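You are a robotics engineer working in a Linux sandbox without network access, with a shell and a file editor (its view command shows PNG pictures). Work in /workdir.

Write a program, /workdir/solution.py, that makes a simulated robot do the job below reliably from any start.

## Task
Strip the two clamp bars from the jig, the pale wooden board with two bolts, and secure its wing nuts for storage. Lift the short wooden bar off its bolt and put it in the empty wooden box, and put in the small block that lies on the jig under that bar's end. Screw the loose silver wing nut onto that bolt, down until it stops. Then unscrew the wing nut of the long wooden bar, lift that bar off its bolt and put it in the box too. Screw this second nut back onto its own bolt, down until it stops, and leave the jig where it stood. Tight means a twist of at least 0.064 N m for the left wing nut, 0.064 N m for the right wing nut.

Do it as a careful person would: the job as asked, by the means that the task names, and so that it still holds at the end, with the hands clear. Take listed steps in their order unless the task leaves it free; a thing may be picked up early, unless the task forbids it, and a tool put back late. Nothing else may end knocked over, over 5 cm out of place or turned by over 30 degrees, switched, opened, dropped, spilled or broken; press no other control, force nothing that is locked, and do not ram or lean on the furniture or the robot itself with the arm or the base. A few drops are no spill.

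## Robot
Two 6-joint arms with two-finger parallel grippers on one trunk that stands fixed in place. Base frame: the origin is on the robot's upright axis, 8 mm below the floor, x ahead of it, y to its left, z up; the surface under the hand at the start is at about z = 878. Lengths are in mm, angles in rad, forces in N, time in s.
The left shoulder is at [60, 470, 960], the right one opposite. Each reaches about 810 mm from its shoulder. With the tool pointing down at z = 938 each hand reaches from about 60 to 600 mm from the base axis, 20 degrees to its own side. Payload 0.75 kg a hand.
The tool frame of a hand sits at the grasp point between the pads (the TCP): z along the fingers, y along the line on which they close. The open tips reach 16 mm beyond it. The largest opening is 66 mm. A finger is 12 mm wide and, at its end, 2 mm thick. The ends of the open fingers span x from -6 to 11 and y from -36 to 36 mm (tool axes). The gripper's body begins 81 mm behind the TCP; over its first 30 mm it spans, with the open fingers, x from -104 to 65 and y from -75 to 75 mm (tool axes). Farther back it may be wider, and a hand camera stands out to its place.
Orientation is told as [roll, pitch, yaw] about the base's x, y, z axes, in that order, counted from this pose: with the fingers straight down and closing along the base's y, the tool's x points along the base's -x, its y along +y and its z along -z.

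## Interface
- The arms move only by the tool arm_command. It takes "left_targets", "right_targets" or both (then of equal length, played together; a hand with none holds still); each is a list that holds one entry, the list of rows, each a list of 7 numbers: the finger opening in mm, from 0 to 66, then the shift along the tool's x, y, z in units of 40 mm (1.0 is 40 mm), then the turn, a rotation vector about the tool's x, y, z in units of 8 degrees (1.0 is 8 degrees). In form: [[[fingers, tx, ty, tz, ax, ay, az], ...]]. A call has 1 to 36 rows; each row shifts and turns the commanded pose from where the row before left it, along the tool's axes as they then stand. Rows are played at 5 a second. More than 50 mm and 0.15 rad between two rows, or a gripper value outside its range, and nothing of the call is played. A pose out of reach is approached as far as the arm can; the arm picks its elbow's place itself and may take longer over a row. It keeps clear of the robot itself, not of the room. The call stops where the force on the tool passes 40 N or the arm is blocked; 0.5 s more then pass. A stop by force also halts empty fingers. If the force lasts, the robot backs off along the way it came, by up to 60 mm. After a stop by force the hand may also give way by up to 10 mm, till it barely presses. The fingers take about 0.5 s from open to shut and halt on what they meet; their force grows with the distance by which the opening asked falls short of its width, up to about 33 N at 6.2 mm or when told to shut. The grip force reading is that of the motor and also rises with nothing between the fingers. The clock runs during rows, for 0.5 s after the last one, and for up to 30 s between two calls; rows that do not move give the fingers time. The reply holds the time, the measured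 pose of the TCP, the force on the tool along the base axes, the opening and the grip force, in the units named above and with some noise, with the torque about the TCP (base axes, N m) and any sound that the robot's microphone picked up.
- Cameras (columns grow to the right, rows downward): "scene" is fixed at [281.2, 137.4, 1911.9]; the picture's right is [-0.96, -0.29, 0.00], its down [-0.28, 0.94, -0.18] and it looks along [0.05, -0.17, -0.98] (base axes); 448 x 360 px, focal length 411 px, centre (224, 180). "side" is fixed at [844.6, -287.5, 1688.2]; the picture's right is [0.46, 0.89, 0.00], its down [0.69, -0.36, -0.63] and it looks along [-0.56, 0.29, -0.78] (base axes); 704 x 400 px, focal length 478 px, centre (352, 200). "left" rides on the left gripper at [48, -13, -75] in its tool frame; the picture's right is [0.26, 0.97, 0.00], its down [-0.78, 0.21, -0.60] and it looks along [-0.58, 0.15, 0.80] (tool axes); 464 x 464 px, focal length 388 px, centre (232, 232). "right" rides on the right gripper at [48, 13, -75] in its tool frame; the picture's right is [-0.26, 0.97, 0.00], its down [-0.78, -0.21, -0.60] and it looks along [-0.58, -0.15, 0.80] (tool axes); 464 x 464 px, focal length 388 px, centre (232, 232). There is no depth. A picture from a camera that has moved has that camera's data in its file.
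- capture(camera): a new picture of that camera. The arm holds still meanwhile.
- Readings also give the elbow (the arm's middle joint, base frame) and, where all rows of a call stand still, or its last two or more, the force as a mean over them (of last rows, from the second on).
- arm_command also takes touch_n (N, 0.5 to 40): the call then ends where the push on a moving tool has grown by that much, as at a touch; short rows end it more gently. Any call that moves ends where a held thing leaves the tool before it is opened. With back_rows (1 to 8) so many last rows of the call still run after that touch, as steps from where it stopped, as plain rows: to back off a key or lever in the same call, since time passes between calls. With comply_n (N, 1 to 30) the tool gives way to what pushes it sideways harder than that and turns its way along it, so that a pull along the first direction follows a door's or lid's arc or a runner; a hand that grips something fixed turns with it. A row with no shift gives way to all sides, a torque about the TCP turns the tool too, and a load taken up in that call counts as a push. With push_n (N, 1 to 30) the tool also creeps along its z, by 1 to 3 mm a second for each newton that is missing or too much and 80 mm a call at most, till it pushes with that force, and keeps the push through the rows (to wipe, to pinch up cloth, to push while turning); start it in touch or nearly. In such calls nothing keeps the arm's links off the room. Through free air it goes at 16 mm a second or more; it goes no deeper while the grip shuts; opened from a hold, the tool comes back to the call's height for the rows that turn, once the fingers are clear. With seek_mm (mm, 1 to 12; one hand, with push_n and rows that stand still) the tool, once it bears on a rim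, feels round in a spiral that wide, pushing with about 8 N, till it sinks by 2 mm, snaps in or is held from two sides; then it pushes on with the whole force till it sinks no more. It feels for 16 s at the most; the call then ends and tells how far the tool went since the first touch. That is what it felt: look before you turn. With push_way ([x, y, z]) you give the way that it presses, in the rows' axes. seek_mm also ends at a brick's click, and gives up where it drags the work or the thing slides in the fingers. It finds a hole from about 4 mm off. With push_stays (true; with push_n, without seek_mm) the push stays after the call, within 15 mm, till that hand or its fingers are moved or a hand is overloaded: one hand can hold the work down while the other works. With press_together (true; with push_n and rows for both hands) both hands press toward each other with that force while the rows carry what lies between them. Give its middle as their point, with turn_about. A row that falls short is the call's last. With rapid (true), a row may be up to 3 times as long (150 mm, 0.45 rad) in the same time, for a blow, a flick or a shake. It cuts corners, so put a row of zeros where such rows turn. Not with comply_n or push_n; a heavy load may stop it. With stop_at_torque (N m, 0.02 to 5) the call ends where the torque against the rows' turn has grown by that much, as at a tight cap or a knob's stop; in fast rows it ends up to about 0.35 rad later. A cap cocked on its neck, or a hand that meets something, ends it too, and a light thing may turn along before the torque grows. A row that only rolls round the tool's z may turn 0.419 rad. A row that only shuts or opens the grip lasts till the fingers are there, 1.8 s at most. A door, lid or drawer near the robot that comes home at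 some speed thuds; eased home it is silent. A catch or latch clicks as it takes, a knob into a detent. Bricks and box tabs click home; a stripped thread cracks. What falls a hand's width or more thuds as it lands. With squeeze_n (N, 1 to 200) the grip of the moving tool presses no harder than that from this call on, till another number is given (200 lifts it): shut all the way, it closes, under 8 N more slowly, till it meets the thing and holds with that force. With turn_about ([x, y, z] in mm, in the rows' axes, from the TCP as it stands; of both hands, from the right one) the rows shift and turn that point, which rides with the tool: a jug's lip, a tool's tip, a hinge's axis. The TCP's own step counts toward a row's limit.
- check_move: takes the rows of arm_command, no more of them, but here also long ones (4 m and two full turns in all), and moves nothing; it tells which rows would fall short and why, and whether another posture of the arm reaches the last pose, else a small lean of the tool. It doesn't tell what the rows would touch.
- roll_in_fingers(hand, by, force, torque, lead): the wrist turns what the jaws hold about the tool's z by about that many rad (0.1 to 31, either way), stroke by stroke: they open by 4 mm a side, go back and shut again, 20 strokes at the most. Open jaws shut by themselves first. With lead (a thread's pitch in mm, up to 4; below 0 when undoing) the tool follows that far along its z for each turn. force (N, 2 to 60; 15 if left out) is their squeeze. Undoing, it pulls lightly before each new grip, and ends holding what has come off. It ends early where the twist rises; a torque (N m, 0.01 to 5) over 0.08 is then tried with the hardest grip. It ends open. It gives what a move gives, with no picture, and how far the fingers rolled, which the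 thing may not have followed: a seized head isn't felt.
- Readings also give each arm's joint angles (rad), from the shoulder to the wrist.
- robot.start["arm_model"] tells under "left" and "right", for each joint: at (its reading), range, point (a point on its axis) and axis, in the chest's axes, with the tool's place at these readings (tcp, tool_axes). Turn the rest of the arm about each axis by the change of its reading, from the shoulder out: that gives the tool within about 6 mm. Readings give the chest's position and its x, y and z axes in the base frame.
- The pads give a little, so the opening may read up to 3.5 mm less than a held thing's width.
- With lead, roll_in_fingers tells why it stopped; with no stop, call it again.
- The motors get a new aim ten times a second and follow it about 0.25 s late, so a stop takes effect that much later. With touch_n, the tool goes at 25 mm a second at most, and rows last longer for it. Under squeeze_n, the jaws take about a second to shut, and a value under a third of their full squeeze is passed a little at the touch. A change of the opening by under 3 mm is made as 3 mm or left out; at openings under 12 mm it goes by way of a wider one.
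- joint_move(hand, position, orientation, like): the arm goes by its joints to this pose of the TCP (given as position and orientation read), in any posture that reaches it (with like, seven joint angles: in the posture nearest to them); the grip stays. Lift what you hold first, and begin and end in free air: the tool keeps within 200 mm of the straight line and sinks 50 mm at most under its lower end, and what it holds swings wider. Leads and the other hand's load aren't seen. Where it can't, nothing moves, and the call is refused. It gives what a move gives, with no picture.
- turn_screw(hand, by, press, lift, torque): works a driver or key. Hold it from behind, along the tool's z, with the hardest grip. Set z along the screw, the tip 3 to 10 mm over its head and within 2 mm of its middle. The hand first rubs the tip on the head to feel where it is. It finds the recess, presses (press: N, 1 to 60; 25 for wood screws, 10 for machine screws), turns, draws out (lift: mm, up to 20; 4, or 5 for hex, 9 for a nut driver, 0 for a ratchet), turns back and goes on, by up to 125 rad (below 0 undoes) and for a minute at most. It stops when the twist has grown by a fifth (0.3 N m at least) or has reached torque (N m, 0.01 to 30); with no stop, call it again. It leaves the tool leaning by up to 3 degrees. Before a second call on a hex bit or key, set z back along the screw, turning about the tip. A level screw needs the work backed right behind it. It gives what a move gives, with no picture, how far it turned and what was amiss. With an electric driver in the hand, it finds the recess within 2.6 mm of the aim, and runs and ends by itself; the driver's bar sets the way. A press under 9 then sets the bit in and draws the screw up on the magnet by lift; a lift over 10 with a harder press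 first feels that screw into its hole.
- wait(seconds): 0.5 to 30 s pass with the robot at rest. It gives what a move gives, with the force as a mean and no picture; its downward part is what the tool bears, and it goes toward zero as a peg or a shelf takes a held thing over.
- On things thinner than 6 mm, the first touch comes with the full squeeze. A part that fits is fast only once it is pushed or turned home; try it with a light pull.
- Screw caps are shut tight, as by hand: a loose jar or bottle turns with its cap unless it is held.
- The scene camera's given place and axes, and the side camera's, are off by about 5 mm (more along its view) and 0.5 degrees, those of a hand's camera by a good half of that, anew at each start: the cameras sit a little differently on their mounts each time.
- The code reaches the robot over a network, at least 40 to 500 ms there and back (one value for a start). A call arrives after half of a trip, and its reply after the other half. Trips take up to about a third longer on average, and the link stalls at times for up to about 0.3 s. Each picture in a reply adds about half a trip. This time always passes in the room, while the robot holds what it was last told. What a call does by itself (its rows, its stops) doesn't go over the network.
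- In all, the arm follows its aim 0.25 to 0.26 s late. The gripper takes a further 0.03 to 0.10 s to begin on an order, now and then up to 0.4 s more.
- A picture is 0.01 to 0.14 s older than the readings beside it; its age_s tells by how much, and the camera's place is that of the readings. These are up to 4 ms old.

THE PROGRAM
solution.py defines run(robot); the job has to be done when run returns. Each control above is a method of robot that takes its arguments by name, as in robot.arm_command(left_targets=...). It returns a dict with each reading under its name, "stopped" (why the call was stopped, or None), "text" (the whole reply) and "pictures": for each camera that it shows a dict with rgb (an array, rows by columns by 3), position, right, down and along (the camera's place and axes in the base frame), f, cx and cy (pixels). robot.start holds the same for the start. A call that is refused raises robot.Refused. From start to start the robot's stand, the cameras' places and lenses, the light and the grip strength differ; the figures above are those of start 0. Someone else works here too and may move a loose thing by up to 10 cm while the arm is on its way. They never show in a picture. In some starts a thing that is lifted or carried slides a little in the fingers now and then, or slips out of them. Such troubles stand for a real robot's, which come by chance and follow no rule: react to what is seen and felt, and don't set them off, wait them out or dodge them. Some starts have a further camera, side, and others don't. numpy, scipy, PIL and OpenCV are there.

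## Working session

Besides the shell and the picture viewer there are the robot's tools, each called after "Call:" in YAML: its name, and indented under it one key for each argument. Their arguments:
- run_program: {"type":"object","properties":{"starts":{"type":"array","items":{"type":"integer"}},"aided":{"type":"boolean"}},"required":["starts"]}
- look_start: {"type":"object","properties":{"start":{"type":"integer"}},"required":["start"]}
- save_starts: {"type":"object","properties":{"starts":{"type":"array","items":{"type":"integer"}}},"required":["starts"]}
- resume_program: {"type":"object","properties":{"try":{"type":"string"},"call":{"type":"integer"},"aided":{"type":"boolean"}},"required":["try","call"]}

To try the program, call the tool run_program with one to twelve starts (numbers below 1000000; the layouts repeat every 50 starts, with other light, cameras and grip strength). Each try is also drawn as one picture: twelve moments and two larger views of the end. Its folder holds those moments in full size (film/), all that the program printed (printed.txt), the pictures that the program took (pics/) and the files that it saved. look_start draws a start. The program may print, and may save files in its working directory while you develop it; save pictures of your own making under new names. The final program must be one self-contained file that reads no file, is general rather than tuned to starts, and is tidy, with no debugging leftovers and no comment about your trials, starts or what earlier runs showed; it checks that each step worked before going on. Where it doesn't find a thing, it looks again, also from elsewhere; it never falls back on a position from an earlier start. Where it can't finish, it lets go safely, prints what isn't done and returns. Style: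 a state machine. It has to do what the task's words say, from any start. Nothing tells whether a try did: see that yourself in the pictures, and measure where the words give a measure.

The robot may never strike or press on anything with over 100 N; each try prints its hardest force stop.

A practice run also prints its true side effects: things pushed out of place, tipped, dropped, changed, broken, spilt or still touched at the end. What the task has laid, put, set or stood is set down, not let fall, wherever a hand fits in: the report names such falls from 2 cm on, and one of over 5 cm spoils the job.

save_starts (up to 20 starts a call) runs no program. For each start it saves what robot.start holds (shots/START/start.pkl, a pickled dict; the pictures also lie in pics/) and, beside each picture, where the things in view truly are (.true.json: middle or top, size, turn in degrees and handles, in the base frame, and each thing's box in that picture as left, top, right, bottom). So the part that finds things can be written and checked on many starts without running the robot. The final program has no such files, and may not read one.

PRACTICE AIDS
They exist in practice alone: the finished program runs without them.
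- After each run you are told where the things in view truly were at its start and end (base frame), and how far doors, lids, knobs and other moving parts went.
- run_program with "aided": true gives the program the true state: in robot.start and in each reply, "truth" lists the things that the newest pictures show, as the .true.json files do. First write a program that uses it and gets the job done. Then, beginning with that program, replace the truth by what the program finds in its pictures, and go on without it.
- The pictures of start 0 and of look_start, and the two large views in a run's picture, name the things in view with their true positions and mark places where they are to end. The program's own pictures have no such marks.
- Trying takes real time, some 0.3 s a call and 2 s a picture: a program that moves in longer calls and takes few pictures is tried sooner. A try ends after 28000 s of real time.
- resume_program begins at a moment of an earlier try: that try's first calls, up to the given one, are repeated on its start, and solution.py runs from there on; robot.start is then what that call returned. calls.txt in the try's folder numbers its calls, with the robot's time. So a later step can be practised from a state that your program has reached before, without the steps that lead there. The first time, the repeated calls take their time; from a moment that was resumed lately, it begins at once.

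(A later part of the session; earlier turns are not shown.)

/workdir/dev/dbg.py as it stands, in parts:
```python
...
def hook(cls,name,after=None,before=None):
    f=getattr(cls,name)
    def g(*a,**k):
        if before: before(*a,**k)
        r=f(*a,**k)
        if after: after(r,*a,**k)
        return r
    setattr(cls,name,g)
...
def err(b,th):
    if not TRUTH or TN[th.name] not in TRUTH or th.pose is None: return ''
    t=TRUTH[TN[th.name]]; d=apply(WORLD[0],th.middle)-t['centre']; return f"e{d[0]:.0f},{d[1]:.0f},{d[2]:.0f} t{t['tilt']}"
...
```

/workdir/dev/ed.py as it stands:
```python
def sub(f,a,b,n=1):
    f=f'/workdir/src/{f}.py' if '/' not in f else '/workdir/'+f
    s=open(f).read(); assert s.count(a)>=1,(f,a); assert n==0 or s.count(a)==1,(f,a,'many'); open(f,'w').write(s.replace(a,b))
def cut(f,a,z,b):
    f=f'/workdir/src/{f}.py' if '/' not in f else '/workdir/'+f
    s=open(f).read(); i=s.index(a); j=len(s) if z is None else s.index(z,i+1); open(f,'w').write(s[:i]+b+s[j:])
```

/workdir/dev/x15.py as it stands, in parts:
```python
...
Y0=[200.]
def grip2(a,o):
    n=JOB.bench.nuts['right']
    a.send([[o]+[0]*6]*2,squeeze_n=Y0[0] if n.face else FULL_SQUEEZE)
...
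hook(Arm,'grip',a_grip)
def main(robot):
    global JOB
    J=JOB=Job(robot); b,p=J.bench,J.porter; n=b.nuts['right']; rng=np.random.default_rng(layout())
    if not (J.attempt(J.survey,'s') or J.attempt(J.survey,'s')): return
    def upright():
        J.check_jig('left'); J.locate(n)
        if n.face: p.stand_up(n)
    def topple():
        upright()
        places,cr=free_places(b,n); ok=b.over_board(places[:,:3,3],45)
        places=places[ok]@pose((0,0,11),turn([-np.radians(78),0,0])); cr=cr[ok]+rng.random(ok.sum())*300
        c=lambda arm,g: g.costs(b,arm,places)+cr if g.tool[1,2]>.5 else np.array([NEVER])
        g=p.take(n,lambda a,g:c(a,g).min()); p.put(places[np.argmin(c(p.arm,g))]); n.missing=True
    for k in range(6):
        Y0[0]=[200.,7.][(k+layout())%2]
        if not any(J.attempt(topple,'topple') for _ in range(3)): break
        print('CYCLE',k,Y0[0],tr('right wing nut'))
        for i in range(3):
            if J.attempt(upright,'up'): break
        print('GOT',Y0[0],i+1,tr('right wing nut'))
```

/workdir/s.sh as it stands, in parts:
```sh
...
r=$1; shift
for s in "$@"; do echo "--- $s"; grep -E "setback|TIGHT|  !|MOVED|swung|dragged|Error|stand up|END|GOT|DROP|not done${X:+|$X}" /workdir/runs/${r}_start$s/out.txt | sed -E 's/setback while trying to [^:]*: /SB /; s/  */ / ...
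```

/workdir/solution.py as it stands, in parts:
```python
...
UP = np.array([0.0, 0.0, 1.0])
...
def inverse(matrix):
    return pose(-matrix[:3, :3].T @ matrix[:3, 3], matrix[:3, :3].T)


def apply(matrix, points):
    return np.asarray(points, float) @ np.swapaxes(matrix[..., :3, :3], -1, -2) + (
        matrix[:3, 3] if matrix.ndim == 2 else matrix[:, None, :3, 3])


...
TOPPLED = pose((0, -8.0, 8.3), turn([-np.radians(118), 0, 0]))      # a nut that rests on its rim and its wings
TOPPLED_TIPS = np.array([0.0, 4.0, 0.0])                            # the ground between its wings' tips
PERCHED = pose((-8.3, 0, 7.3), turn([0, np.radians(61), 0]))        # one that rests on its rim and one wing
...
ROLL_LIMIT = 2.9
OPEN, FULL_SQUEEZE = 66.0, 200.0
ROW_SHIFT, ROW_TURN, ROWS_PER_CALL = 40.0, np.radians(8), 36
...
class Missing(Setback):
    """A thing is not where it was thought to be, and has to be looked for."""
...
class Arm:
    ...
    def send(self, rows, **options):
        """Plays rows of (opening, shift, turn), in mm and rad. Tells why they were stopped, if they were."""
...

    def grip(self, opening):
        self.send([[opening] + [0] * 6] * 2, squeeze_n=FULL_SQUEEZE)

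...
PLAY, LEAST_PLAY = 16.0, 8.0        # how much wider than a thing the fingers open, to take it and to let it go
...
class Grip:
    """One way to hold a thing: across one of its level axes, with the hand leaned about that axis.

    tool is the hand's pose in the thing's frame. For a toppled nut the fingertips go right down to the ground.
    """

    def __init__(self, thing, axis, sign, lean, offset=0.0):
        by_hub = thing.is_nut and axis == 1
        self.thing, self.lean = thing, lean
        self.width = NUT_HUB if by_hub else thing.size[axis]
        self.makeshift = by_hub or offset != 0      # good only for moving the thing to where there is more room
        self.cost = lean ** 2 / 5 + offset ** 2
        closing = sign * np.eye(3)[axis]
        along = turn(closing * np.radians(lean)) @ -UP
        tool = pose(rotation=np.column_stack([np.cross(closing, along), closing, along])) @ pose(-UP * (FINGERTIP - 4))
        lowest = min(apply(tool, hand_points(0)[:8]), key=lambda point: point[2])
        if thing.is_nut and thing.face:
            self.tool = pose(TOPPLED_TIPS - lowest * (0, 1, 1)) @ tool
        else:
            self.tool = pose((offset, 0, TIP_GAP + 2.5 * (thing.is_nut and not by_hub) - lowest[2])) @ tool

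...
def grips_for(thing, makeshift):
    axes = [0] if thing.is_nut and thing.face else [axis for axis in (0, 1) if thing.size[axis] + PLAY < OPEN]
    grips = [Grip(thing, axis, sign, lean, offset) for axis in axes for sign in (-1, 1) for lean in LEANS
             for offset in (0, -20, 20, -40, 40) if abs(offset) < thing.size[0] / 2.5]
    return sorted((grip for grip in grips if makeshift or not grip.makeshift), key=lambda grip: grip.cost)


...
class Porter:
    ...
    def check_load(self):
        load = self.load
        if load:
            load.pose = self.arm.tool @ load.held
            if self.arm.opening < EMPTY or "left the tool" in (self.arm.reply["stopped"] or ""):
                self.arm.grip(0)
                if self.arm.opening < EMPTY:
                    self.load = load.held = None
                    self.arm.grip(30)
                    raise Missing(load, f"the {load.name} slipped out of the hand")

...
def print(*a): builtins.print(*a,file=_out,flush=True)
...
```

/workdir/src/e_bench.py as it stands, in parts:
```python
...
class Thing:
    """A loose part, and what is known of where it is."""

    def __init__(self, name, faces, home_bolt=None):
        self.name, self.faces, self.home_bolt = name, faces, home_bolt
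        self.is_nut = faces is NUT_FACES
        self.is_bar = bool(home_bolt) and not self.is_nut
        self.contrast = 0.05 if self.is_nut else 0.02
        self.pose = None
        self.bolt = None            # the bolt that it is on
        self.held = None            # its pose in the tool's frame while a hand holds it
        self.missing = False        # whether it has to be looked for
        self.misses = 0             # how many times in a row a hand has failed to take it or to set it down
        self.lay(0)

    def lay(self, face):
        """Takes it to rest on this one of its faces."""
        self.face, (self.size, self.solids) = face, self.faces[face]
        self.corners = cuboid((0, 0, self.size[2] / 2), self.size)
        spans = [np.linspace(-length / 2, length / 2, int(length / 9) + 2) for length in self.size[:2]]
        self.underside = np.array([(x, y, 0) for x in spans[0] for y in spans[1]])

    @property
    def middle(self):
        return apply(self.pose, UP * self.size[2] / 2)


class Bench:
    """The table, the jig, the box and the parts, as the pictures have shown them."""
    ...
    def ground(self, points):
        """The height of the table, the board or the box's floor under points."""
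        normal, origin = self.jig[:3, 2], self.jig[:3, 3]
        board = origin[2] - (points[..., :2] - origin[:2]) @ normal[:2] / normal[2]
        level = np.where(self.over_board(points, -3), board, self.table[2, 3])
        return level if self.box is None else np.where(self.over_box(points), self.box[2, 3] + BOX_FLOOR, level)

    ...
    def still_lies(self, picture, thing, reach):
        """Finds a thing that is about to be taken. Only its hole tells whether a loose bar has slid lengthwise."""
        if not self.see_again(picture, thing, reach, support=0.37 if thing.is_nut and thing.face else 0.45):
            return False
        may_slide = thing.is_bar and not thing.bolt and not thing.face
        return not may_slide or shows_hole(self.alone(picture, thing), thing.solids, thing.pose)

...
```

Call:
run_program:
  starts: [810,8,22,40,12,33,41,45]
  aided: true

```text
start 810: the program ran to its end; ended at 962 s after 517 calls; force stops 0; side effects: none; picture: runs/052_start810/film.png
truly, at the start (base frame, mm): short hold-down bar middle [439.0, 52.0, 902.0], turned -27.0 degrees; kit box top [492.0, -141.0, 873.0], turned -86.0 degrees; heel block middle [455.0, 28.0, 891.0], turned -56.0 degrees; small parts jig middle [445.0, 187.0, 903.0], turned -86.0 degrees; long hold-down bar middle [440.0, 154.0, 890.0], turned -32.0 degrees; right wing nut middle [355.0, -50.0, 876.0], turned -86.0 degrees; left wing nut middle [441.0, 152.0, 919.0], turned -86.0 degrees; kit box middle [492.0, -141.0, 898.0], turned -86.0 degrees
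truly, at the end (base frame, mm): short hold-down bar middle [439.0, 43.0, 902.0], turned -29.0 degrees; kit box top [492.0, -141.0, 873.0], turned -86.0 degrees; heel block middle [455.0, 18.0, 891.0], turned -57.0 degrees; small parts jig middle [447.0, 178.0, 903.0], turned -87.0 degrees; long hold-down bar middle [441.0, 145.0, 890.0], turned -33.0 degrees; right wing nut middle [387.0, 289.0, 888.0], turned -52.0 degrees; left wing nut middle [443.0, 143.0, 919.0], turned -87.0 degrees; kit box middle [492.0, -141.0, 898.0], turned -86.0 degrees; pine offcut middle [645.0, -290.0, 875.0], turned -129.0 degrees

start 8: the program ran to its end; ended at 943 s after 521 calls; force stops 0; side effects: none; picture: runs/052_start8/film.png
truly, at the start (base frame, mm): short hold-down bar middle [399.0, 19.0, 908.0], turned -35.0 degrees; kit box top [426.0, -179.0, 879.0], turned -94.0 degrees; heel block middle [411.0, -7.0, 898.0], turned -63.0 degrees; small parts jig middle [423.0, 152.0, 909.0], turned -94.0 degrees; long hold-down bar middle [413.0, 120.0, 896.0], turned -40.0 degrees; right wing nut middle [302.0, -71.0, 882.0], turned -94.0 degrees; left wing nut middle [415.0, 118.0, 925.0], turned -94.0 degrees; kit box middle [426.0, -179.0, 904.0], turned -94.0 degrees; pine offcut middle [567.0, -255.0, 885.0], turned 141.0 degrees; pine offcut middle [569.0, -303.0, 881.0], turned -12.0 degrees; pine offcut middle [557.0, -347.0, 881.0], turned -137.0 degrees
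truly, at the end (base frame, mm): short hold-down bar middle [392.0, 15.0, 908.0], turned -35.0 degrees; kit box top [426.0, -179.0, 879.0], turned -94.0 degrees; heel block middle [405.0, -11.0, 898.0], turned -63.0 degrees; small parts jig middle [414.0, 148.0, 909.0], turned -92.0 degrees; long hold-down bar middle [404.0, 116.0, 896.0], turned -39.0 degrees; right wing nut middle [411.0, 272.0, 898.0], turned -86.0 degrees; left wing nut middle [406.0, 114.0, 925.0], turned -92.0 degrees; kit box middle [426.0, -179.0, 904.0], turned -94.0 degrees; pine offcut middle [557.0, -347.0, 881.0], turned -137.0 degrees; pine offcut middle [569.0, -303.0, 881.0], turned -12.0 degrees; pine offcut middle [567.0, -255.0, 885.0], turned 141.0 degrees; sanding block middle [555.0, -528.0, 889.0], turned -86.0 degrees
truly, parts that move: mitre gauge head turns from 0 (shut) to 60 (open) degrees: -0 at the start, -0 to -0 on the way, -0 at the end; mitre lock knob turns from 0 (shut) to 120 (open) degrees: -0 at the start, -0 to -0 on the way, -0 at the end

start 22: the program ran to its end; ended at 980 s after 481 calls; force stops 0; side effects: none; picture: runs/052_start22/film.png
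truly, at the start (base frame, mm): short hold-down bar middle [388.0, 37.0, 911.0], turned -27.0 degrees; kit box top [441.0, -155.0, 882.0], turned -86.0 degrees; heel block middle [404.0, 13.0, 900.0], turned -55.0 degrees; small parts jig middle [394.0, 172.0, 911.0], turned -86.0 degrees; long hold-down bar middle [388.0, 139.0, 898.0], turned -32.0 degrees; right wing nut middle [304.0, -65.0, 885.0], turned -86.0 degrees; left wing nut middle [390.0, 137.0, 927.0], turned -86.0 degrees; kit box middle [441.0, -155.0, 907.0], turned -86.0 degrees; pine offcut middle [588.0, -213.0, 886.0], turned -121.0 degrees; pine offcut middle [600.0, -259.0, 884.0], turned -4.0 degrees
truly, at the end (base frame, mm): short hold-down bar middle [386.0, 26.0, 911.0], turned -28.0 degrees; kit box top [441.0, -155.0, 882.0], turned -86.0 degrees; heel block middle [402.0, 1.0, 900.0], turned -56.0 degrees; small parts jig middle [393.0, 161.0, 911.0], turned -86.0 degrees; long hold-down bar middle [387.0, 128.0, 898.0], turned -32.0 degrees; right wing nut middle [445.0, 298.0, 906.0], turned 100.0 degrees; left wing nut middle [389.0, 126.0, 927.0], turned -86.0 degrees; kit box middle [441.0, -155.0, 907.0], turned -86.0 degrees; pine offcut middle [592.0, -302.0, 886.0], turned -129.0 degrees; pine offcut middle [600.0, -259.0, 884.0], turned -4.0 degrees; pencil middle [800.0, 403.0, 880.0], turned -86.0 degrees; table insert middle [727.0, 47.0, 872.0], turned -86.0 degrees; pine offcut middle [588.0, -213.0, 886.0], turned -121.0 degrees; mitre gauge middle [597.0, 659.0, 876.0], turned -86.0 degrees; sanding block middle [617.0, -483.0, 892.0], turned -78.0 degrees
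truly, parts that move: mitre gauge head turns from 0 (shut) to 60 (open) degrees: -0 at the start, -0 to -0 on the way, -0 at the end; top table drawer slides from 0 (shut) to 380 (open) mm: 0 at the start, 0 to 0 on the way, 0 at the end

start 40: the program ran to its end; ended at 784 s after 445 calls; force stops 0; side effects: none; picture: runs/052_start40/film.png
truly, at the start (base frame, mm): short hold-down bar middle [405.0, 50.0, 901.0], turned -29.0 degrees; kit box top [451.0, -144.0, 871.0], turned -88.0 degrees; heel block middle [420.0, 25.0, 890.0], turned -58.0 degrees; small parts jig middle [416.0, 184.0, 901.0], turned -88.0 degrees; long hold-down bar middle [409.0, 152.0, 888.0], turned -34.0 degrees; left wing nut middle [411.0, 150.0, 917.0], turned -88.0 degrees; right wing nut middle [317.0, -49.0, 875.0], turned -88.0 degrees; kit box middle [451.0, -144.0, 896.0], turned -88.0 degrees; pine offcut middle [597.0, -209.0, 874.0], turned -123.0 degrees; pine offcut middle [605.0, -254.0, 874.0], turned -7.0 degrees
truly, at the end (base frame, mm): short hold-down bar middle [405.0, 55.0, 901.0], turned -29.0 degrees; kit box top [451.0, -144.0, 871.0], turned -88.0 degrees; heel block middle [421.0, 30.0, 890.0], turned -58.0 degrees; small parts jig middle [415.0, 189.0, 901.0], turned -87.0 degrees; long hold-down bar middle [409.0, 157.0, 888.0], turned -34.0 degrees; right wing nut middle [461.0, 246.0, 895.0], turned -112.0 degrees; left wing nut middle [411.0, 154.0, 917.0], turned -88.0 degrees; kit box middle [451.0, -144.0, 896.0], turned -88.0 degrees; table insert middle [744.0, 47.0, 862.0], turned -88.0 degrees; pine offcut middle [596.0, -297.0, 876.0], turned -131.0 degrees; pine offcut middle [605.0, -254.0, 874.0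], turned -7.0 degrees; sanding block middle [613.0, -479.0, 881.0], turned -80.0 degrees; pencil middle [831.0, 400.0, 870.0], turned -88.0 degrees; pine offcut middle [597.0, -209.0, 874.0], turned -123.0 degrees

start 12: the program ran to its end; ended at 908 s after 442 calls; force stops 0; side effects: none; picture: runs/052_start12/film.png
truly, at the start (base frame, mm): short hold-down bar middle [376.0, 19.0, 897.0], turned -30.0 degrees; kit box top [419.0, -176.0, 867.0], turned -89.0 degrees; heel block middle [391.0, -6.0, 886.0], turned -59.0 degrees; small parts jig middle [390.0, 153.0, 897.0], turned -89.0 degrees; long hold-down bar middle [383.0, 121.0, 884.0], turned -35.0 degrees; left wing nut middle [384.0, 119.0, 913.0], turned -89.0 degrees; right wing nut middle [287.0, -79.0, 871.0], turned -89.0 degrees; kit box middle [419.0, -176.0, 892.0], turned -89.0 degrees; pine offcut middle [564.0, -243.0, 870.0], turned -124.0 degrees; pine offcut middle [572.0, -288.0, 870.0], turned -8.0 degrees; pine offcut middle [564.0, -333.0, 870.0], turned -132.0 degrees
truly, at the end (base frame, mm): short hold-down bar middle [379.0, 27.0, 897.0], turned -32.0 degrees; kit box top [419.0, -176.0, 867.0], turned -89.0 degrees; heel block middle [393.0, 1.0, 886.0], turned -61.0 degrees; small parts jig middle [397.0, 160.0, 897.0], turned -91.0 degrees; long hold-down bar middle [388.0, 128.0, 884.0], turned -37.0 degrees; right wing nut middle [407.0, 293.0, 888.0], turned -84.0 degrees; left wing nut middle [390.0, 126.0, 913.0], turned -91.0 degrees; kit box middle [419.0, -176.0, 892.0], turned -89.0 degrees; pine offcut middle [564.0, -333.0, 870.0], turned -132.0 degrees; pine offcut middle [572.0, -288.0, 870.0], turned -8.0 degrees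; pine offcut middle [564.0, -243.0, 870.0], turned -124.0 degrees; sanding block middle [576.0, -513.0, 877.0], turned -81.0 degrees; mitre gauge middle [620.0, 628.0, 862.0], turned -89.0 degrees; pencil middle [809.0, 361.0, 866.0], turned -89.0 degrees; table insert middle [716.0, 10.0, 857.0], turned -89.0 degrees
truly, parts that move: mitre gauge head turns from 0 (shut) to 60 (open) degrees: -0 at the start, -0 to -0 on the way, -0 at the end

start 33: the program ran to its end; ended at 712 s after 314 calls; force stops 0; side effects: wing nut tipped; picture: runs/052_start33/film.png
truly, at the start (base frame, mm): short hold-down bar middle [385.0, 25.0, 900.0], turned -30.0 degrees; kit box top [430.0, -170.0, 870.0], turned -88.0 degrees; heel block middle [400.0, -1.0, 889.0], turned -58.0 degrees; small parts jig middle [397.0, 159.0, 900.0], turned -88.0 degrees; long hold-down bar middle [390.0, 127.0, 887.0], turned -35.0 degrees; right wing nut middle [297.0, -74.0, 874.0], turned -88.0 degrees; left wing nut middle [392.0, 124.0, 916.0], turned -88.0 degrees; kit box middle [430.0, -170.0, 895.0], turned -88.0 degrees; pine offcut middle [576.0, -236.0, 873.0], turned -123.0 degrees; pine offcut middle [584.0, -281.0, 873.0], turned -7.0 degrees
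truly, at the end (base frame, mm): short hold-down bar middle [385.0, 18.0, 900.0], turned -30.0 degrees; kit box top [430.0, -170.0, 870.0], turned -88.0 degrees; heel block middle [399.0, -7.0, 889.0], turned -59.0 degrees; small parts jig middle [397.0, 152.0, 900.0], turned -89.0 degrees; long hold-down bar middle [391.0, 120.0, 887.0], turned -35.0 degrees; kit box middle [430.0, -170.0, 895.0], turned -88.0 degrees; pine offcut middle [584.0, -281.0, 873.0], turned -7.0 degrees; pine offcut middle [579.0, -322.0, 880.0], turned 138.0 degrees; pine offcut middle [576.0, -236.0, 873.0], turned -123.0 degrees; left wing nut middle [392.0, 118.0, 916.0], turned -89.0 degrees; right wing nut middle [584.0, 370.0, 870.0], turned -12.0 degrees; heel block middle [852.0, -228.0, 873.0], turned -88.0 degrees; table insert middle [724.0, 19.0, 861.0], turned -88.0 degrees
truly, parts that move: mitre gauge head turns from 0 (shut) to 60 (open) degrees: -0 at the start, -0 to -0 on the way, -0 at the end

start 41: the program ran to its end; ended at 698 s after 409 calls; force stops 0; side effects: none; picture: runs/052_start41/film.png
truly, at the start (base frame, mm): short hold-down bar middle [369.0, 12.0, 910.0], turned -32.0 degrees; kit box top [405.0, -185.0, 881.0], turned -91.0 degrees; heel block middle [383.0, -14.0, 900.0], turned -61.0 degrees; small parts jig middle [387.0, 146.0, 911.0], turned -91.0 degrees; long hold-down bar middle [379.0, 114.0, 898.0], turned -37.0 degrees; left wing nut middle [381.0, 111.0, 927.0], turned -91.0 degrees; right wing nut middle [277.0, -83.0, 884.0], turned -91.0 degrees; kit box middle [405.0, -185.0, 906.0], turned -91.0 degrees; pine offcut middle [548.0, -257.0, 884.0], turned -126.0 degrees; pine offcut middle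 [553.0, -305.0, 886.0], turned -10.0 degrees; pine offcut middle [544.0, -347.0, 884.0], turned -134.0 degrees
truly, at the end (base frame, mm): short hold-down bar middle [369.0, 12.0, 910.0], turned -33.0 degrees; kit box top [405.0, -185.0, 881.0], turned -91.0 degrees; heel block middle [382.0, -14.0, 900.0], turned -62.0 degrees; small parts jig middle [389.0, 146.0, 911.0], turned -92.0 degrees; long hold-down bar middle [380.0, 114.0, 898.0], turned -38.0 degrees; right wing nut middle [430.0, 282.0, 904.0], turned -81.0 degrees; left wing nut middle [382.0, 111.0, 927.0], turned -92.0 degrees; kit box middle [405.0, -185.0, 906.0], turned -91.0 degrees; pine offcut middle [544.0, -347.0, 884.0], turned -134.0 degrees; pine offcut middle [553.0, -305.0, 886.0], turned -10.0 degrees; pine offcut middle [548.0, -257.0, 884.0], turned -126.0 degrees; sanding block middle [550.0, -527.0, 891.0], turned -83.0 degrees; mitre gauge middle [635.0, 612.0, 876.0], turned -91.0 degrees; pencil middle [813.0, 339.0, 880.0], turned -91.0 degrees; table insert middle [708.0, -9.0, 871.0], turned -91.0 degrees; mitre lock knob middle [635.0, 672.0, 933.0], turned to -0.0 degrees (shut 0.0, open 120.0)
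truly, parts that move: mitre gauge head turns from 0 (shut) to 60 (open) degrees: -0 at the start, -0 to -0 on the way, -0 at the end; mitre lock knob turns from 0 (shut) to 120 (open) degrees: -0 at the start, -0 to -0 on the way, -0 at the end

start 45: the program ran to its end; ended at 670 s after 390 calls; force stops 0; side effects: none; picture: runs/052_start45/film.png
truly, at the start (base frame, mm): short hold-down bar middle [377.0, 4.0, 911.0], turned -32.0 degrees; kit box top [413.0, -192.0, 882.0], turned -91.0 degrees; heel block middle [390.0, -21.0, 900.0], turned -61.0 degrees; small parts jig middle [395.0, 138.0, 911.0], turned -91.0 degrees; long hold-down bar middle [387.0, 106.0, 898.0], turned -37.0 degrees; left wing nut middle [388.0, 104.0, 927.0], turned -91.0 degrees; right wing nut middle [284.0, -90.0, 885.0], turned -91.0 degrees; kit box middle [413.0, -192.0, 907.0], turned -91.0 degrees; pine offcut middle [556.0, -264.0, 884.0], turned -126.0 degrees; pine offcut middle [561.0, -313.0, 886.0], turned -10.0 degrees; pine offcut middle [552.0, -354.0, 884.0], turned -134.0 degrees
truly, at the end (base frame, mm): short hold-down bar middle [379.0, 9.0, 911.0], turned -34.0 degrees; kit box top [413.0, -192.0, 882.0], turned -91.0 degrees; heel block middle [392.0, -18.0, 900.0], turned -62.0 degrees; small parts jig middle [400.0, 142.0, 911.0], turned -92.0 degrees; long hold-down bar middle [391.0, 110.0, 898.0], turned -38.0 degrees; right wing nut middle [416.0, 274.0, 902.0], turned -87.0 degrees; left wing nut middle [393.0, 107.0, 927.0], turned -92.0 degrees; kit box middle [413.0, -192.0, 907.0], turned -91.0 degrees; pine offcut middle [552.0, -354.0, 884.0], turned -134.0 degrees; pine offcut middle [561.0, -313.0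, 886.0], turned -10.0 degrees; pine offcut middle [556.0, -264.0, 884.0], turned -126.0 degrees; sanding block middle [557.0, -534.0, 892.0], turned -83.0 degrees; mitre gauge middle [642.0, 604.0, 876.0], turned -91.0 degrees; pencil middle [821.0, 332.0, 880.0], turned -91.0 degrees
truly, parts that move: mitre gauge head turns from 0 (shut) to 60 (open) degrees: -0 at the start, -0 to -0 on the way, -0 at the end; mitre lock knob turns from 0 (shut) to 120 (open) degrees: -0 at the start, -0 to -0 on the way, -0 at the end
```

```bash
cd /workdir; cat runs/052_start*/out.txt | grep -aE "SHUT|slipped" | awk '/SHUT/{y=$2; n[y]++; if($5<25 || $5>31.4) m[y]++} /slipped/{s[y]++} END{for(k in n) print k, "grips",n[k],"missed",m[k]+0,"slipped",s[k]+0}'; for s in 810 8 22 40 12 33 41 45; do echo "--- $s"; grep -aE "SHUT|GOT|CYCLE|setback|RAKED|Error|  !" runs/052_start$s/out.txt | sed -E 's/setback while trying to ([a-z]*): /SB \1 /; s/(the )?right w(ing nut)? //g; s/  */ /g; s/^[0-9]+\/[0-9]+ //; s/ jig.*//; s/stopped in row//; s/\(left hand.*//' | cut -c1-90 | tr '\n' ';' | sed 's/CYCLE/\nCYCLE/g' | grep SB; done
```

```text
7.0 grips 28 missed 4 slipped 3
200.0 grips 25 missed 3 slipped 1
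--- 810
CYCLE 5 7.0 [400.0, 293.0, 886.0] y24 t115; SHUT 7.0 l -25.0 7.1 off [0.6 2.6 1.3] f 6.4 e-8,3,2 t111;SB up the fingers did not close on the right wing nut; SHUT 7.0 l 25.0 29.1 off [-0.9 0.5 1.5] f 9.2 e2,-0,3 t112; ! 505 936.1 [' 5 ;SB up slipped out of the hand;GOT 7.0 3 [387.0, 289.0, 888.0] y-52 t5;
--- 8
CYCLE 1 7.0 [402.0, 240.0, 893.0] y-145 t116; SHUT 7.0 l -25.0 15.7 off [-3.5 2.6 2.1] f 14.1 e8,4,2 t119;SB up the fingers did not close on the right wing nut; SHUT 7.0 l -25.0 29.0 off [-2. 2.2 2.9] f 3.5 e4,2,1 t119;SB up fell back on its side; SHUT 7.0 l -25.0 28.7 off [-0.5 4.4 3.1] f 7.7 e5,1,1 t118;GOT 7.0 3 [425.0, 271.0, 899.0] y-87 t5;
CYCLE 4 200.0 [435.0, 282.0, 896.0] y-132 t117; SHUT 200.0 l -25.0 28.1 off [0.7 2.4 3.2] f 8.1 e4,-3,1 t116;SB up fell back on its side; SHUT 200.0 l -25.0 27.8 off [ 0.7 -0.1 1.3] f 6.3 e1,-0,3 t118;GOT 200.0 2 [403.0, 277.0, 897.0] y-87 t5;
CYCLE 5 7.0 [385.0, 265.0, 892.0] y-122 t117; SHUT 7.0 l -25.0 20.9 off [-5.2 1.7 2.9] f 16.6 e6,5,1 t119;SB up the fingers did not close on the right wing nut; SHUT 7.0 l -25.0 28.8 off [-0.4 1.9 1.9] f 10.6 e4,1,2 t118;GOT 7.0 2 [411.0, 272.0, 898.0] y-86 t5;
--- 22
CYCLE 2 200.0 [386.0, 298.0, 897.0] y108 t118; SHUT 200.0 l -25.0 0.0 off [-0.9 2.6 1.5] f 3.8 e-163,-121,19 t113;SB up the fingers did not close on the right wing nut; SHUT 200.0 l 25.0 28.1 off [-0.2 -0.3 -0.4] f 0.6 e2,1,4 t114;GOT 200.0 2 [403.0, 305.0, 902.0] y55 t5;
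--- 40
CYCLE 3 7.0 [386.0, 310.0, 885.0] y-97 t118; SHUT 7.0 l -25.0 6.5 off [5.9 2.3 1.9] f 10.4 e-9,-11,0 t115;SB up the fingers did not close on the right wing nut; SHUT 7.0 l -25.0 28.4 off [-1.6 -0.4 2.2] f 14.6 e3,-2,1 t117;GOT 7.0 2 [394.0, 310.0, 890.0] y-83 t5;
CYCLE 5 7.0 [449.0, 240.0, 890.0] y-131 t116; SHUT 7.0 l -25.0 28.4 off [-1.6 -0.3 1.6] f 10.8 e-0,1,2 t116; ! 433 759.7 [' 5 ;SB up slipped out of the hand;GOT 7.0 2 [461.0, 246.0, 895.0] y-112 t5;
--- 12
CYCLE 1 7.0 [392.0, 298.0, 883.0] y-144 t116; SHUT 7.0 l -25.0 28.7 off [0.5 0.6 2.2] f 7.5 e4,-3,3 t117; ! 153 331.1 [' 5 ; ! 154 331.9 [' 1 ;SB up slipped out of the hand; SHUT 7.0 l 25.0 28.3 off [-0.4 0.9 0.9] f 5.2 e4,-4,2 t108;GOT 7.0 2 [416.0, 242.0, 889.0] y-117 t5;
--- 33
CYCLE 1 200.0 [390.0, 267.0, 886.0] y84 t118; SHUT 200.0 l -25.0 0.0 off [-3.5 3.3 1.4] f 6.0 e-54,-18,-2 t118;SB up the fingers did not close on the right wing nut; SHUT 200.0 l -25.0 0.0 off [-1.1 0.3 0.4] f 2.1 e-138,-107,23 t113;SB up the fingers did not close on the right wing nut;SB up no hand can get hold of the right wing nut;GOT 200.0 3 [584.0, 370.0, 870.0] y-12 t113;SB topple is nowhere to be seen;SB topple no hand can get hold of the right wing nut;SB topple is nowhere to be seen;
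--- 41
CYCLE 1 200.0 [370.0, 289.0, 896.0] y-151 t115; SHUT 200.0 l -25.0 28.1 off [-0.2 -0.3 0.5] f 0.5 e-0,1,3 t115; ! 144 267.1 [' 5 ;SB up slipped out of the hand;GOT 200.0 2 [371.0, 275.0, 899.0] y-142 t5;
--- 45
```

```bash
cd /workdir && grep -n "is_nut and thing.face\|is_nut and not thing.face\|nut.face" src/*.py; cat > dev/p18.py <<'EOF'
from ed import *
sub('e_bench','''    @property
    def middle(self):''','''    @property
    def toppled(self):
        return self.is_nut and self.face > 0

    @property
    def middle(self):''')
sub('e_bench',"support=0.37 if thing.is_nut and thing.face else 0.45","support=0.37 if thing.toppled else 0.45")
sub('f_move',"        if thing.is_nut and thing.face:\n            self.tool","        if thing.toppled:\n            self.tool")
sub('f_move',"axes = [0] if thing.is_nut and thing.face else","axes = [0] if thing.toppled else")
sub('b_shape',"[0.0, 4.0, 0.0]","[0.0, 3.0, 0.0]")
sub('d_arm',"OPEN, FULL_SQUEEZE = 66.0, 200.0","OPEN, GENTLE_SQUEEZE, FULL_SQUEEZE = 66.0, 7.0, 200.0")
sub('d_arm','''    def grip(self, opening):
        self.send([[opening] + [0] * 6] * 2, squeeze_n=FULL_SQUEEZE)''','''    def grip(self, opening, squeeze=FULL_SQUEEZE):
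        self.send([[opening] + [0] * 6] * 2, squeeze_n=squeeze)''')
sub('f_move','''        arm.grip(0)
        if not -4 < arm.opening - grip.width < 2:
            arm.grip(grip.width + PLAY)
            raise Missing(thing, f"the fingers did not close on the {thing.name}")
''','''        for squeeze in grip.squeezes:
            arm.grip(0, squeeze)
            if not -4 < arm.opening - grip.width < 2:
                arm.grip(grip.width + PLAY)
                raise Missing(thing, f"the fingers did not close on the {thing.name}")
''')
sub('f_move','''    tool is the hand's pose in the thing's frame. For a toppled nut the fingertips go right down to the ground.
''','''    tool is the hand's pose in the thing's frame. For a toppled nut the fingertips go right down to the ground,
    and shut gently at first, since a hard squeeze on the slant of its wings would shoot it away.
''')
sub('f_move','''        self.cost = lean ** 2 / 5 + offset ** 2
''','''        self.squeezes = [GENTLE_SQUEEZE, FULL_SQUEEZE] if thing.toppled else [FULL_SQUEEZE]
        self.cost = lean ** 2 / 5 + offset ** 2
''')
cut('dev/x15.py','def grip2','def main','''_gi=Grip.__init__
def gi(g,th,*a,**k):
    _gi(g,th,*a,**k)
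    if th.toppled: g.squeezes=[7.,Y0[0]]
Grip.__init__=gi
def a_grip(r,a,o,sq=None):
    n=JOB.bench.nuts['right']
    if o==0 and n.face and sys._getframe(2).f_code.co_name=='pick':
        g=sys._getframe(2).f_locals['grip']
        print('  SHUT',sq,a.side[0],g.lean,a.opening,'off',apply(inverse(n.pose)@a.tool,UP*16)-apply(g.tool,UP*16),'f',a.force[2],err(JOB.bench,n))
hook(Arm,'grip',a_grip)
''')
sub('dev/x15.py','[200.,7.]','[200.,16.]')
EOF
grep -q "def toppled" src/e_bench.py || (cd dev && python3 p18.py); ./mkx.sh dev/dbg.py dev/x15.py && python3 -m py_compile solution.py && grep -n "squeezes\|TOPPLED_TIPS" solution.py
```

```text
src/e_bench.py:303:        return self.accept(thing, fits, support - 0.1 * (thing.is_nut and thing.face))
src/e_bench.py:307:        if not self.see_again(picture, thing, reach, support=0.37 if thing.is_nut and thing.face else 0.45):
src/f_move.py:32:        if thing.is_nut and thing.face:
src/f_move.py:51:    axes = [0] if thing.is_nut and thing.face else [axis for axis in (0, 1) if thing.size[axis] + PLAY < OPEN]
src/f_move.py:307:        if thing.is_nut and not thing.face and sunk > 4:
src/f_move.py:443:        if nut.face > 1:
src/f_move.py:457:        if nut.face:
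src/h_job.py:160:        if nut.face:
218:TOPPLED_TIPS = np.array([0.0, 3.0, 0.0])                            # the ground between its wings' tips
1206:        self.squeezes = [GENTLE_SQUEEZE, FULL_SQUEEZE] if thing.toppled else [FULL_SQUEEZE]
1213:            self.tool = pose(TOPPLED_TIPS - lowest * (0, 1, 1)) @ tool
1490:        for squeeze in grip.squeezes:
2266:    if th.toppled: g.squeezes=[7.,Y0[0]]
```

Call:
run_program:
  starts: [810,8,22,40,12,33,28,17]
  aided: true

```text
start 810: the program ran to its end; ended at 918 s after 490 calls; force stops 0; side effects: none; picture: runs/053_start810/film.png
truly, at the start (base frame, mm): short hold-down bar middle [439.0, 52.0, 902.0], turned -27.0 degrees; kit box top [492.0, -141.0, 873.0], turned -86.0 degrees; heel block middle [455.0, 28.0, 891.0], turned -56.0 degrees; small parts jig middle [445.0, 187.0, 903.0], turned -86.0 degrees; long hold-down bar middle [440.0, 154.0, 890.0], turned -32.0 degrees; right wing nut middle [355.0, -50.0, 876.0], turned -86.0 degrees; left wing nut middle [441.0, 152.0, 919.0], turned -86.0 degrees; kit box middle [492.0, -141.0, 898.0], turned -86.0 degrees
truly, at the end (base frame, mm): short hold-down bar middle [440.0, 56.0, 902.0], turned -29.0 degrees; kit box top [492.0, -141.0, 873.0], turned -86.0 degrees; heel block middle [455.0, 31.0, 891.0], turned -58.0 degrees; small parts jig middle [449.0, 190.0, 903.0], turned -87.0 degrees; long hold-down bar middle [443.0, 158.0, 890.0], turned -34.0 degrees; right wing nut middle [417.0, 319.0, 890.0], turned 142.0 degrees; left wing nut middle [445.0, 156.0, 919.0], turned -88.0 degrees; kit box middle [492.0, -141.0, 898.0], turned -86.0 degrees; mitre gauge middle [649.0, 673.0, 868.0], turned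 -86.0 degrees; pine offcut middle [645.0, -290.0, 875.0], turned -129.0 degrees
truly, parts that move: mitre gauge head turns from 0 (shut) to 60 (open) degrees: -0 at the start, -0 to -0 on the way, -0 at the end

start 8: the program ran to its end; ended at 778 s after 425 calls; force stops 0; side effects: none; picture: runs/053_start8/film.png
truly, at the start (base frame, mm): short hold-down bar middle [399.0, 19.0, 908.0], turned -35.0 degrees; kit box top [426.0, -179.0, 879.0], turned -94.0 degrees; heel block middle [411.0, -7.0, 898.0], turned -63.0 degrees; small parts jig middle [423.0, 152.0, 909.0], turned -94.0 degrees; long hold-down bar middle [413.0, 120.0, 896.0], turned -40.0 degrees; right wing nut middle [302.0, -71.0, 882.0], turned -94.0 degrees; left wing nut middle [415.0, 118.0, 925.0], turned -94.0 degrees; kit box middle [426.0, -179.0, 904.0], turned -94.0 degrees; pine offcut middle [567.0, -255.0, 885.0], turned 141.0 degrees; pine offcut middle [569.0, -303.0, 881.0], turned -12.0 degrees; pine offcut middle [557.0, -347.0, 881.0], turned -137.0 degrees
truly, at the end (base frame, mm): short hold-down bar middle [399.0, 25.0, 908.0], turned -36.0 degrees; kit box top [426.0, -179.0, 879.0], turned -94.0 degrees; heel block middle [412.0, -2.0, 898.0], turned -64.0 degrees; small parts jig middle [425.0, 157.0, 909.0], turned -94.0 degrees; long hold-down bar middle [415.0, 125.0, 896.0], turned -40.0 degrees; right wing nut middle [411.0, 267.0, 897.0], turned 92.0 degrees; left wing nut middle [417.0, 123.0, 925.0], turned -94.0 degrees; kit box middle [426.0, -179.0, 904.0], turned -94.0 degrees; pine offcut middle [557.0, -347.0, 881.0], turned -137.0 degrees; pine offcut middle [569.0, -303.0, 881.0], turned -12.0 degrees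; pine offcut middle [567.0, -255.0, 885.0], turned 141.0 degrees; sanding block middle [555.0, -528.0, 889.0], turned -86.0 degrees
truly, parts that move: mitre gauge head turns from 0 (shut) to 60 (open) degrees: -0 at the start, -0 to -0 on the way, -0 at the end; mitre lock knob turns from 0 (shut) to 120 (open) degrees: -0 at the start, -0 to -0 on the way, -0 at the end

start 22: the program ran to its end; ended at 841 s after 415 calls; force stops 0; side effects: none; picture: runs/053_start22/film.png
truly, at the start (base frame, mm): short hold-down bar middle [388.0, 37.0, 911.0], turned -27.0 degrees; kit box top [441.0, -155.0, 882.0], turned -86.0 degrees; heel block middle [404.0, 13.0, 900.0], turned -55.0 degrees; small parts jig middle [394.0, 172.0, 911.0], turned -86.0 degrees; long hold-down bar middle [388.0, 139.0, 898.0], turned -32.0 degrees; right wing nut middle [304.0, -65.0, 885.0], turned -86.0 degrees; left wing nut middle [390.0, 137.0, 927.0], turned -86.0 degrees; kit box middle [441.0, -155.0, 907.0], turned -86.0 degrees; pine offcut middle [588.0, -213.0, 886.0], turned -121.0 degrees; pine offcut middle [600.0, -259.0, 884.0], turned -4.0 degrees
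truly, at the end (base frame, mm): short hold-down bar middle [385.0, 35.0, 911.0], turned -28.0 degrees; kit box top [441.0, -155.0, 882.0], turned -86.0 degrees; heel block middle [401.0, 10.0, 900.0], turned -56.0 degrees; small parts jig middle [391.0, 169.0, 911.0], turned -86.0 degrees; long hold-down bar middle [386.0, 136.0, 898.0], turned -32.0 degrees; right wing nut middle [446.0, 306.0, 906.0], turned 100.0 degrees; left wing nut middle [388.0, 134.0, 927.0], turned -86.0 degrees; kit box middle [441.0, -155.0, 907.0], turned -86.0 degrees; pine offcut middle [592.0, -302.0, 886.0], turned -129.0 degrees; pencil middle [800.0, 403.0, 880.0], turned -86.0 degrees; pine offcut middle [600.0, -259.0, 884.0], turned -4.0 degrees; mitre gauge middle [597.0, 659.0, 876.0], turned -86.0 degrees; table insert middle [727.0, 47.0, 872.0], turned -86.0 degrees; pine offcut middle [588.0, -213.0, 886.0], turned -121.0 degrees; sanding block middle [617.0, -483.0, 892.0], turned -78.0 degrees; mitre gauge head middle [593.0, 710.0, 892.0], turned to -0.0 degrees (shut 0.0, open 60.0)
truly, parts that move: mitre gauge head turns from 0 (shut) to 60 (open) degrees: -0 at the start, -0 to -0 on the way, -0 at the end

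start 40: the program ran to its end; ended at 802 s after 436 calls; force stops 0; side effects: none; picture: runs/053_start40/film.png
truly, at the start (base frame, mm): short hold-down bar middle [405.0, 50.0, 901.0], turned -29.0 degrees; kit box top [451.0, -144.0, 871.0], turned -88.0 degrees; heel block middle [420.0, 25.0, 890.0], turned -58.0 degrees; small parts jig middle [416.0, 184.0, 901.0], turned -88.0 degrees; long hold-down bar middle [409.0, 152.0, 888.0], turned -34.0 degrees; left wing nut middle [411.0, 150.0, 917.0], turned -88.0 degrees; right wing nut middle [317.0, -49.0, 875.0], turned -88.0 degrees; kit box middle [451.0, -144.0, 896.0], turned -88.0 degrees; pine offcut middle [597.0, -209.0, 874.0], turned -123.0 degrees; pine offcut middle [605.0, -254.0, 874.0], turned -7.0 degrees
truly, at the end (base frame, mm): short hold-down bar middle [404.0, 55.0, 901.0], turned -30.0 degrees; kit box top [451.0, -144.0, 871.0], turned -88.0 degrees; heel block middle [419.0, 30.0, 890.0], turned -58.0 degrees; small parts jig middle [415.0, 189.0, 901.0], turned -88.0 degrees; long hold-down bar middle [409.0, 157.0, 888.0], turned -34.0 degrees; right wing nut middle [412.0, 295.0, 891.0], turned 80.0 degrees; left wing nut middle [411.0, 154.0, 917.0], turned -88.0 degrees; kit box middle [451.0, -144.0, 896.0], turned -88.0 degrees; pine offcut middle [596.0, -297.0, 876.0], turned -131.0 degrees; pine offcut middle [605.0, -254.0, 874.0], turned -7.0 degrees; sanding block middle [613.0, -479.0, 881.0], turned -80.0 degrees; pine offcut middle [597.0, -209.0, 874.0], turned -123.0 degrees; table insert middle [744.0, 47.0, 862.0], turned -88.0 degrees

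start 12: the program ran to its end; ended at 928 s after 445 calls; force stops 0; side effects: wing nut tipped; picture: runs/053_start12/film.png
truly, at the start (base frame, mm): short hold-down bar middle [376.0, 19.0, 897.0], turned -30.0 degrees; kit box top [419.0, -176.0, 867.0], turned -89.0 degrees; heel block middle [391.0, -6.0, 886.0], turned -59.0 degrees; small parts jig middle [390.0, 153.0, 897.0], turned -89.0 degrees; long hold-down bar middle [383.0, 121.0, 884.0], turned -35.0 degrees; left wing nut middle [384.0, 119.0, 913.0], turned -89.0 degrees; right wing nut middle [287.0, -79.0, 871.0], turned -89.0 degrees; kit box middle [419.0, -176.0, 892.0], turned -89.0 degrees; pine offcut middle [564.0, -243.0, 870.0], turned -124.0 degrees; pine offcut middle [572.0, -288.0, 870.0], turned -8.0 degrees; pine offcut middle [564.0, -333.0, 870.0], turned -132.0 degrees
truly, at the end (base frame, mm): short hold-down bar middle [369.0, 11.0, 897.0], turned -30.0 degrees; kit box top [419.0, -176.0, 867.0], turned -89.0 degrees; heel block middle [384.0, -14.0, 886.0], turned -59.0 degrees; small parts jig middle [381.0, 145.0, 897.0], turned -88.0 degrees; long hold-down bar middle [375.0, 113.0, 884.0], turned -35.0 degrees; right wing nut middle [408.0, 204.0, 885.0], turned 145.0 degrees; left wing nut middle [376.0, 111.0, 913.0], turned -89.0 degrees; kit box middle [419.0, -176.0, 892.0], turned -89.0 degrees; pine offcut middle [564.0, -333.0, 870.0], turned -132.0 degrees; table insert middle [716.0, 10.0, 857.0], turned -89.0 degrees; pine offcut middle [572.0, -288.0, 870.0], turned -8.0 degrees; pine offcut middle [564.0, -243.0, 870.0], turned -124.0 degrees; sanding block middle [576.0, -513.0, 877.0], turned -81.0 degrees; pencil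 middle [809.0, 361.0, 866.0], turned -89.0 degrees
truly, parts that move: mitre gauge head turns from 0 (shut) to 60 (open) degrees: -0 at the start, -0 to -0 on the way, -0 at the end

start 33: the program ran to its end; ended at 754 s after 441 calls; force stops 0; side effects: none; picture: runs/053_start33/film.png
truly, at the start (base frame, mm): short hold-down bar middle [385.0, 25.0, 900.0], turned -30.0 degrees; kit box top [430.0, -170.0, 870.0], turned -88.0 degrees; heel block middle [400.0, -1.0, 889.0], turned -58.0 degrees; small parts jig middle [397.0, 159.0, 900.0], turned -88.0 degrees; long hold-down bar middle [390.0, 127.0, 887.0], turned -35.0 degrees; right wing nut middle [297.0, -74.0, 874.0], turned -88.0 degrees; left wing nut middle [392.0, 124.0, 916.0], turned -88.0 degrees; kit box middle [430.0, -170.0, 895.0], turned -88.0 degrees; pine offcut middle [576.0, -236.0, 873.0], turned -123.0 degrees; pine offcut middle [584.0, -281.0, 873.0], turned -7.0 degrees
truly, at the end (base frame, mm): short hold-down bar middle [380.0, 24.0, 900.0], turned -30.0 degrees; kit box top [430.0, -170.0, 870.0], turned -88.0 degrees; heel block middle [395.0, -1.0, 889.0], turned -58.0 degrees; small parts jig middle [391.0, 159.0, 900.0], turned -88.0 degrees; long hold-down bar middle [385.0, 126.0, 887.0], turned -34.0 degrees; right wing nut middle [433.0, 297.0, 894.0], turned 100.0 degrees; left wing nut middle [387.0, 124.0, 916.0], turned -88.0 degrees; kit box middle [430.0, -170.0, 895.0], turned -88.0 degrees; pine offcut middle [579.0, -322.0, 880.0], turned 138.0 degrees; pine offcut middle [584.0, -281.0, 873.0], turned -7.0 degrees; pine offcut middle [576.0, -236.0, 873.0], turned -123.0 degrees; mitre gauge middle [623.0,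 636.0, 865.0], turned -88.0 degrees; sanding block middle [590.0, -506.0, 880.0], turned -80.0 degrees; pencil middle [814.0, 371.0, 869.0], turned -88.0 degrees; table insert middle [724.0, 19.0, 861.0], turned -88.0 degrees
truly, parts that move: mitre gauge head turns from 0 (shut) to 60 (open) degrees: -0 at the start, -0 to -0 on the way, -0 at the end

start 28: the program ran to its end; ended at 704 s after 406 calls; force stops 0; side effects: none; picture: runs/053_start28/film.png
truly, at the start (base frame, mm): short hold-down bar middle [419.0, 83.0, 908.0], turned -28.0 degrees; kit box top [469.0, -110.0, 879.0], turned -87.0 degrees; heel block middle [435.0, 59.0, 897.0], turned -57.0 degrees; small parts jig middle [428.0, 218.0, 909.0], turned -87.0 degrees; long hold-down bar middle [422.0, 186.0, 896.0], turned -33.0 degrees; left wing nut middle [423.0, 183.0, 925.0], turned -87.0 degrees; right wing nut middle [333.0, -18.0, 882.0], turned -87.0 degrees; kit box middle [469.0, -110.0, 904.0], turned -87.0 degrees; pine offcut middle [616.0, -172.0, 881.0], turned -122.0 degrees; pine offcut middle [625.0, -217.0, 881.0], turned -6.0 degrees
truly, at the end (base frame, mm): short hold-down bar middle [418.0, 82.0, 908.0], turned -29.0 degrees; kit box top [469.0, -110.0, 879.0], turned -87.0 degrees; heel block middle [433.0, 57.0, 897.0], turned -57.0 degrees; small parts jig middle [426.0, 217.0, 909.0], turned -87.0 degrees; long hold-down bar middle [420.0, 184.0, 896.0], turned -33.0 degrees; right wing nut middle [402.0, 330.0, 897.0], turned -70.0 degrees; left wing nut middle [422.0, 182.0, 925.0], turned -87.0 degrees; kit box middle [469.0, -110.0, 904.0], turned -87.0 degrees; pine offcut middle [619.0, -262.0, 881.0], turned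 -130.0 degrees; sanding block middle [637.0, -441.0, 889.0], turned -79.0 degrees; pine offcut middle [625.0, -217.0, 881.0], turned -6.0 degrees

start 17: the program ran to its end; ended at 736 s after 408 calls; force stops 1, the hardest at 40 N; side effects: none; picture: runs/053_start17/film.png
truly, at the start (base frame, mm): short hold-down bar middle [389.0, 96.0, 909.0], turned -24.0 degrees; kit box top [451.0, -94.0, 880.0], turned -83.0 degrees; heel block middle [406.0, 72.0, 898.0], turned -53.0 degrees; small parts jig middle [388.0, 231.0, 910.0], turned -83.0 degrees; long hold-down bar middle [385.0, 198.0, 897.0], turned -29.0 degrees; left wing nut middle [387.0, 196.0, 926.0], turned -83.0 degrees; right wing nut middle [310.0, -10.0, 883.0], turned -83.0 degrees; kit box middle [451.0, -94.0, 905.0], turned -83.0 degrees; sanding block middle [641.0, -413.0, 890.0], turned -75.0 degrees
truly, at the end (base frame, mm): short hold-down bar middle [388.0, 97.0, 909.0], turned -25.0 degrees; kit box top [451.0, -94.0, 880.0], turned -83.0 degrees; heel block middle [405.0, 74.0, 898.0], turned -53.0 degrees; small parts jig middle [387.0, 232.0, 910.0], turned -83.0 degrees; long hold-down bar middle [384.0, 199.0, 897.0], turned -29.0 degrees; right wing nut middle [373.0, 366.0, 900.0], turned -78.0 degrees; left wing nut middle [386.0, 197.0, 926.0], turned -83.0 degrees; kit box middle [451.0, -94.0, 905.0], turned -83.0 degrees; pine offcut middle [611.0, -236.0, 882.0], turned -126.0 degrees; sanding block middle [641.0, -413.0, 890.0], turned -75.0 degrees; mitre gauge middle [569.0, 726.0, 875.0], turned -83.0 degrees; pine offcut middle [614.0, -193.0, 885.0], turned -2.0 degrees
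truly, parts that move: mitre gauge head turns from 0 (shut) to 60 (open) degrees: -0 at the start, -0 to -0 on the way, -0 at the end; mitre lock knob turns from 0 (shut) to 120 (open) degrees: -0 at the start, -0 to -0 on the way, -0 at the end
```

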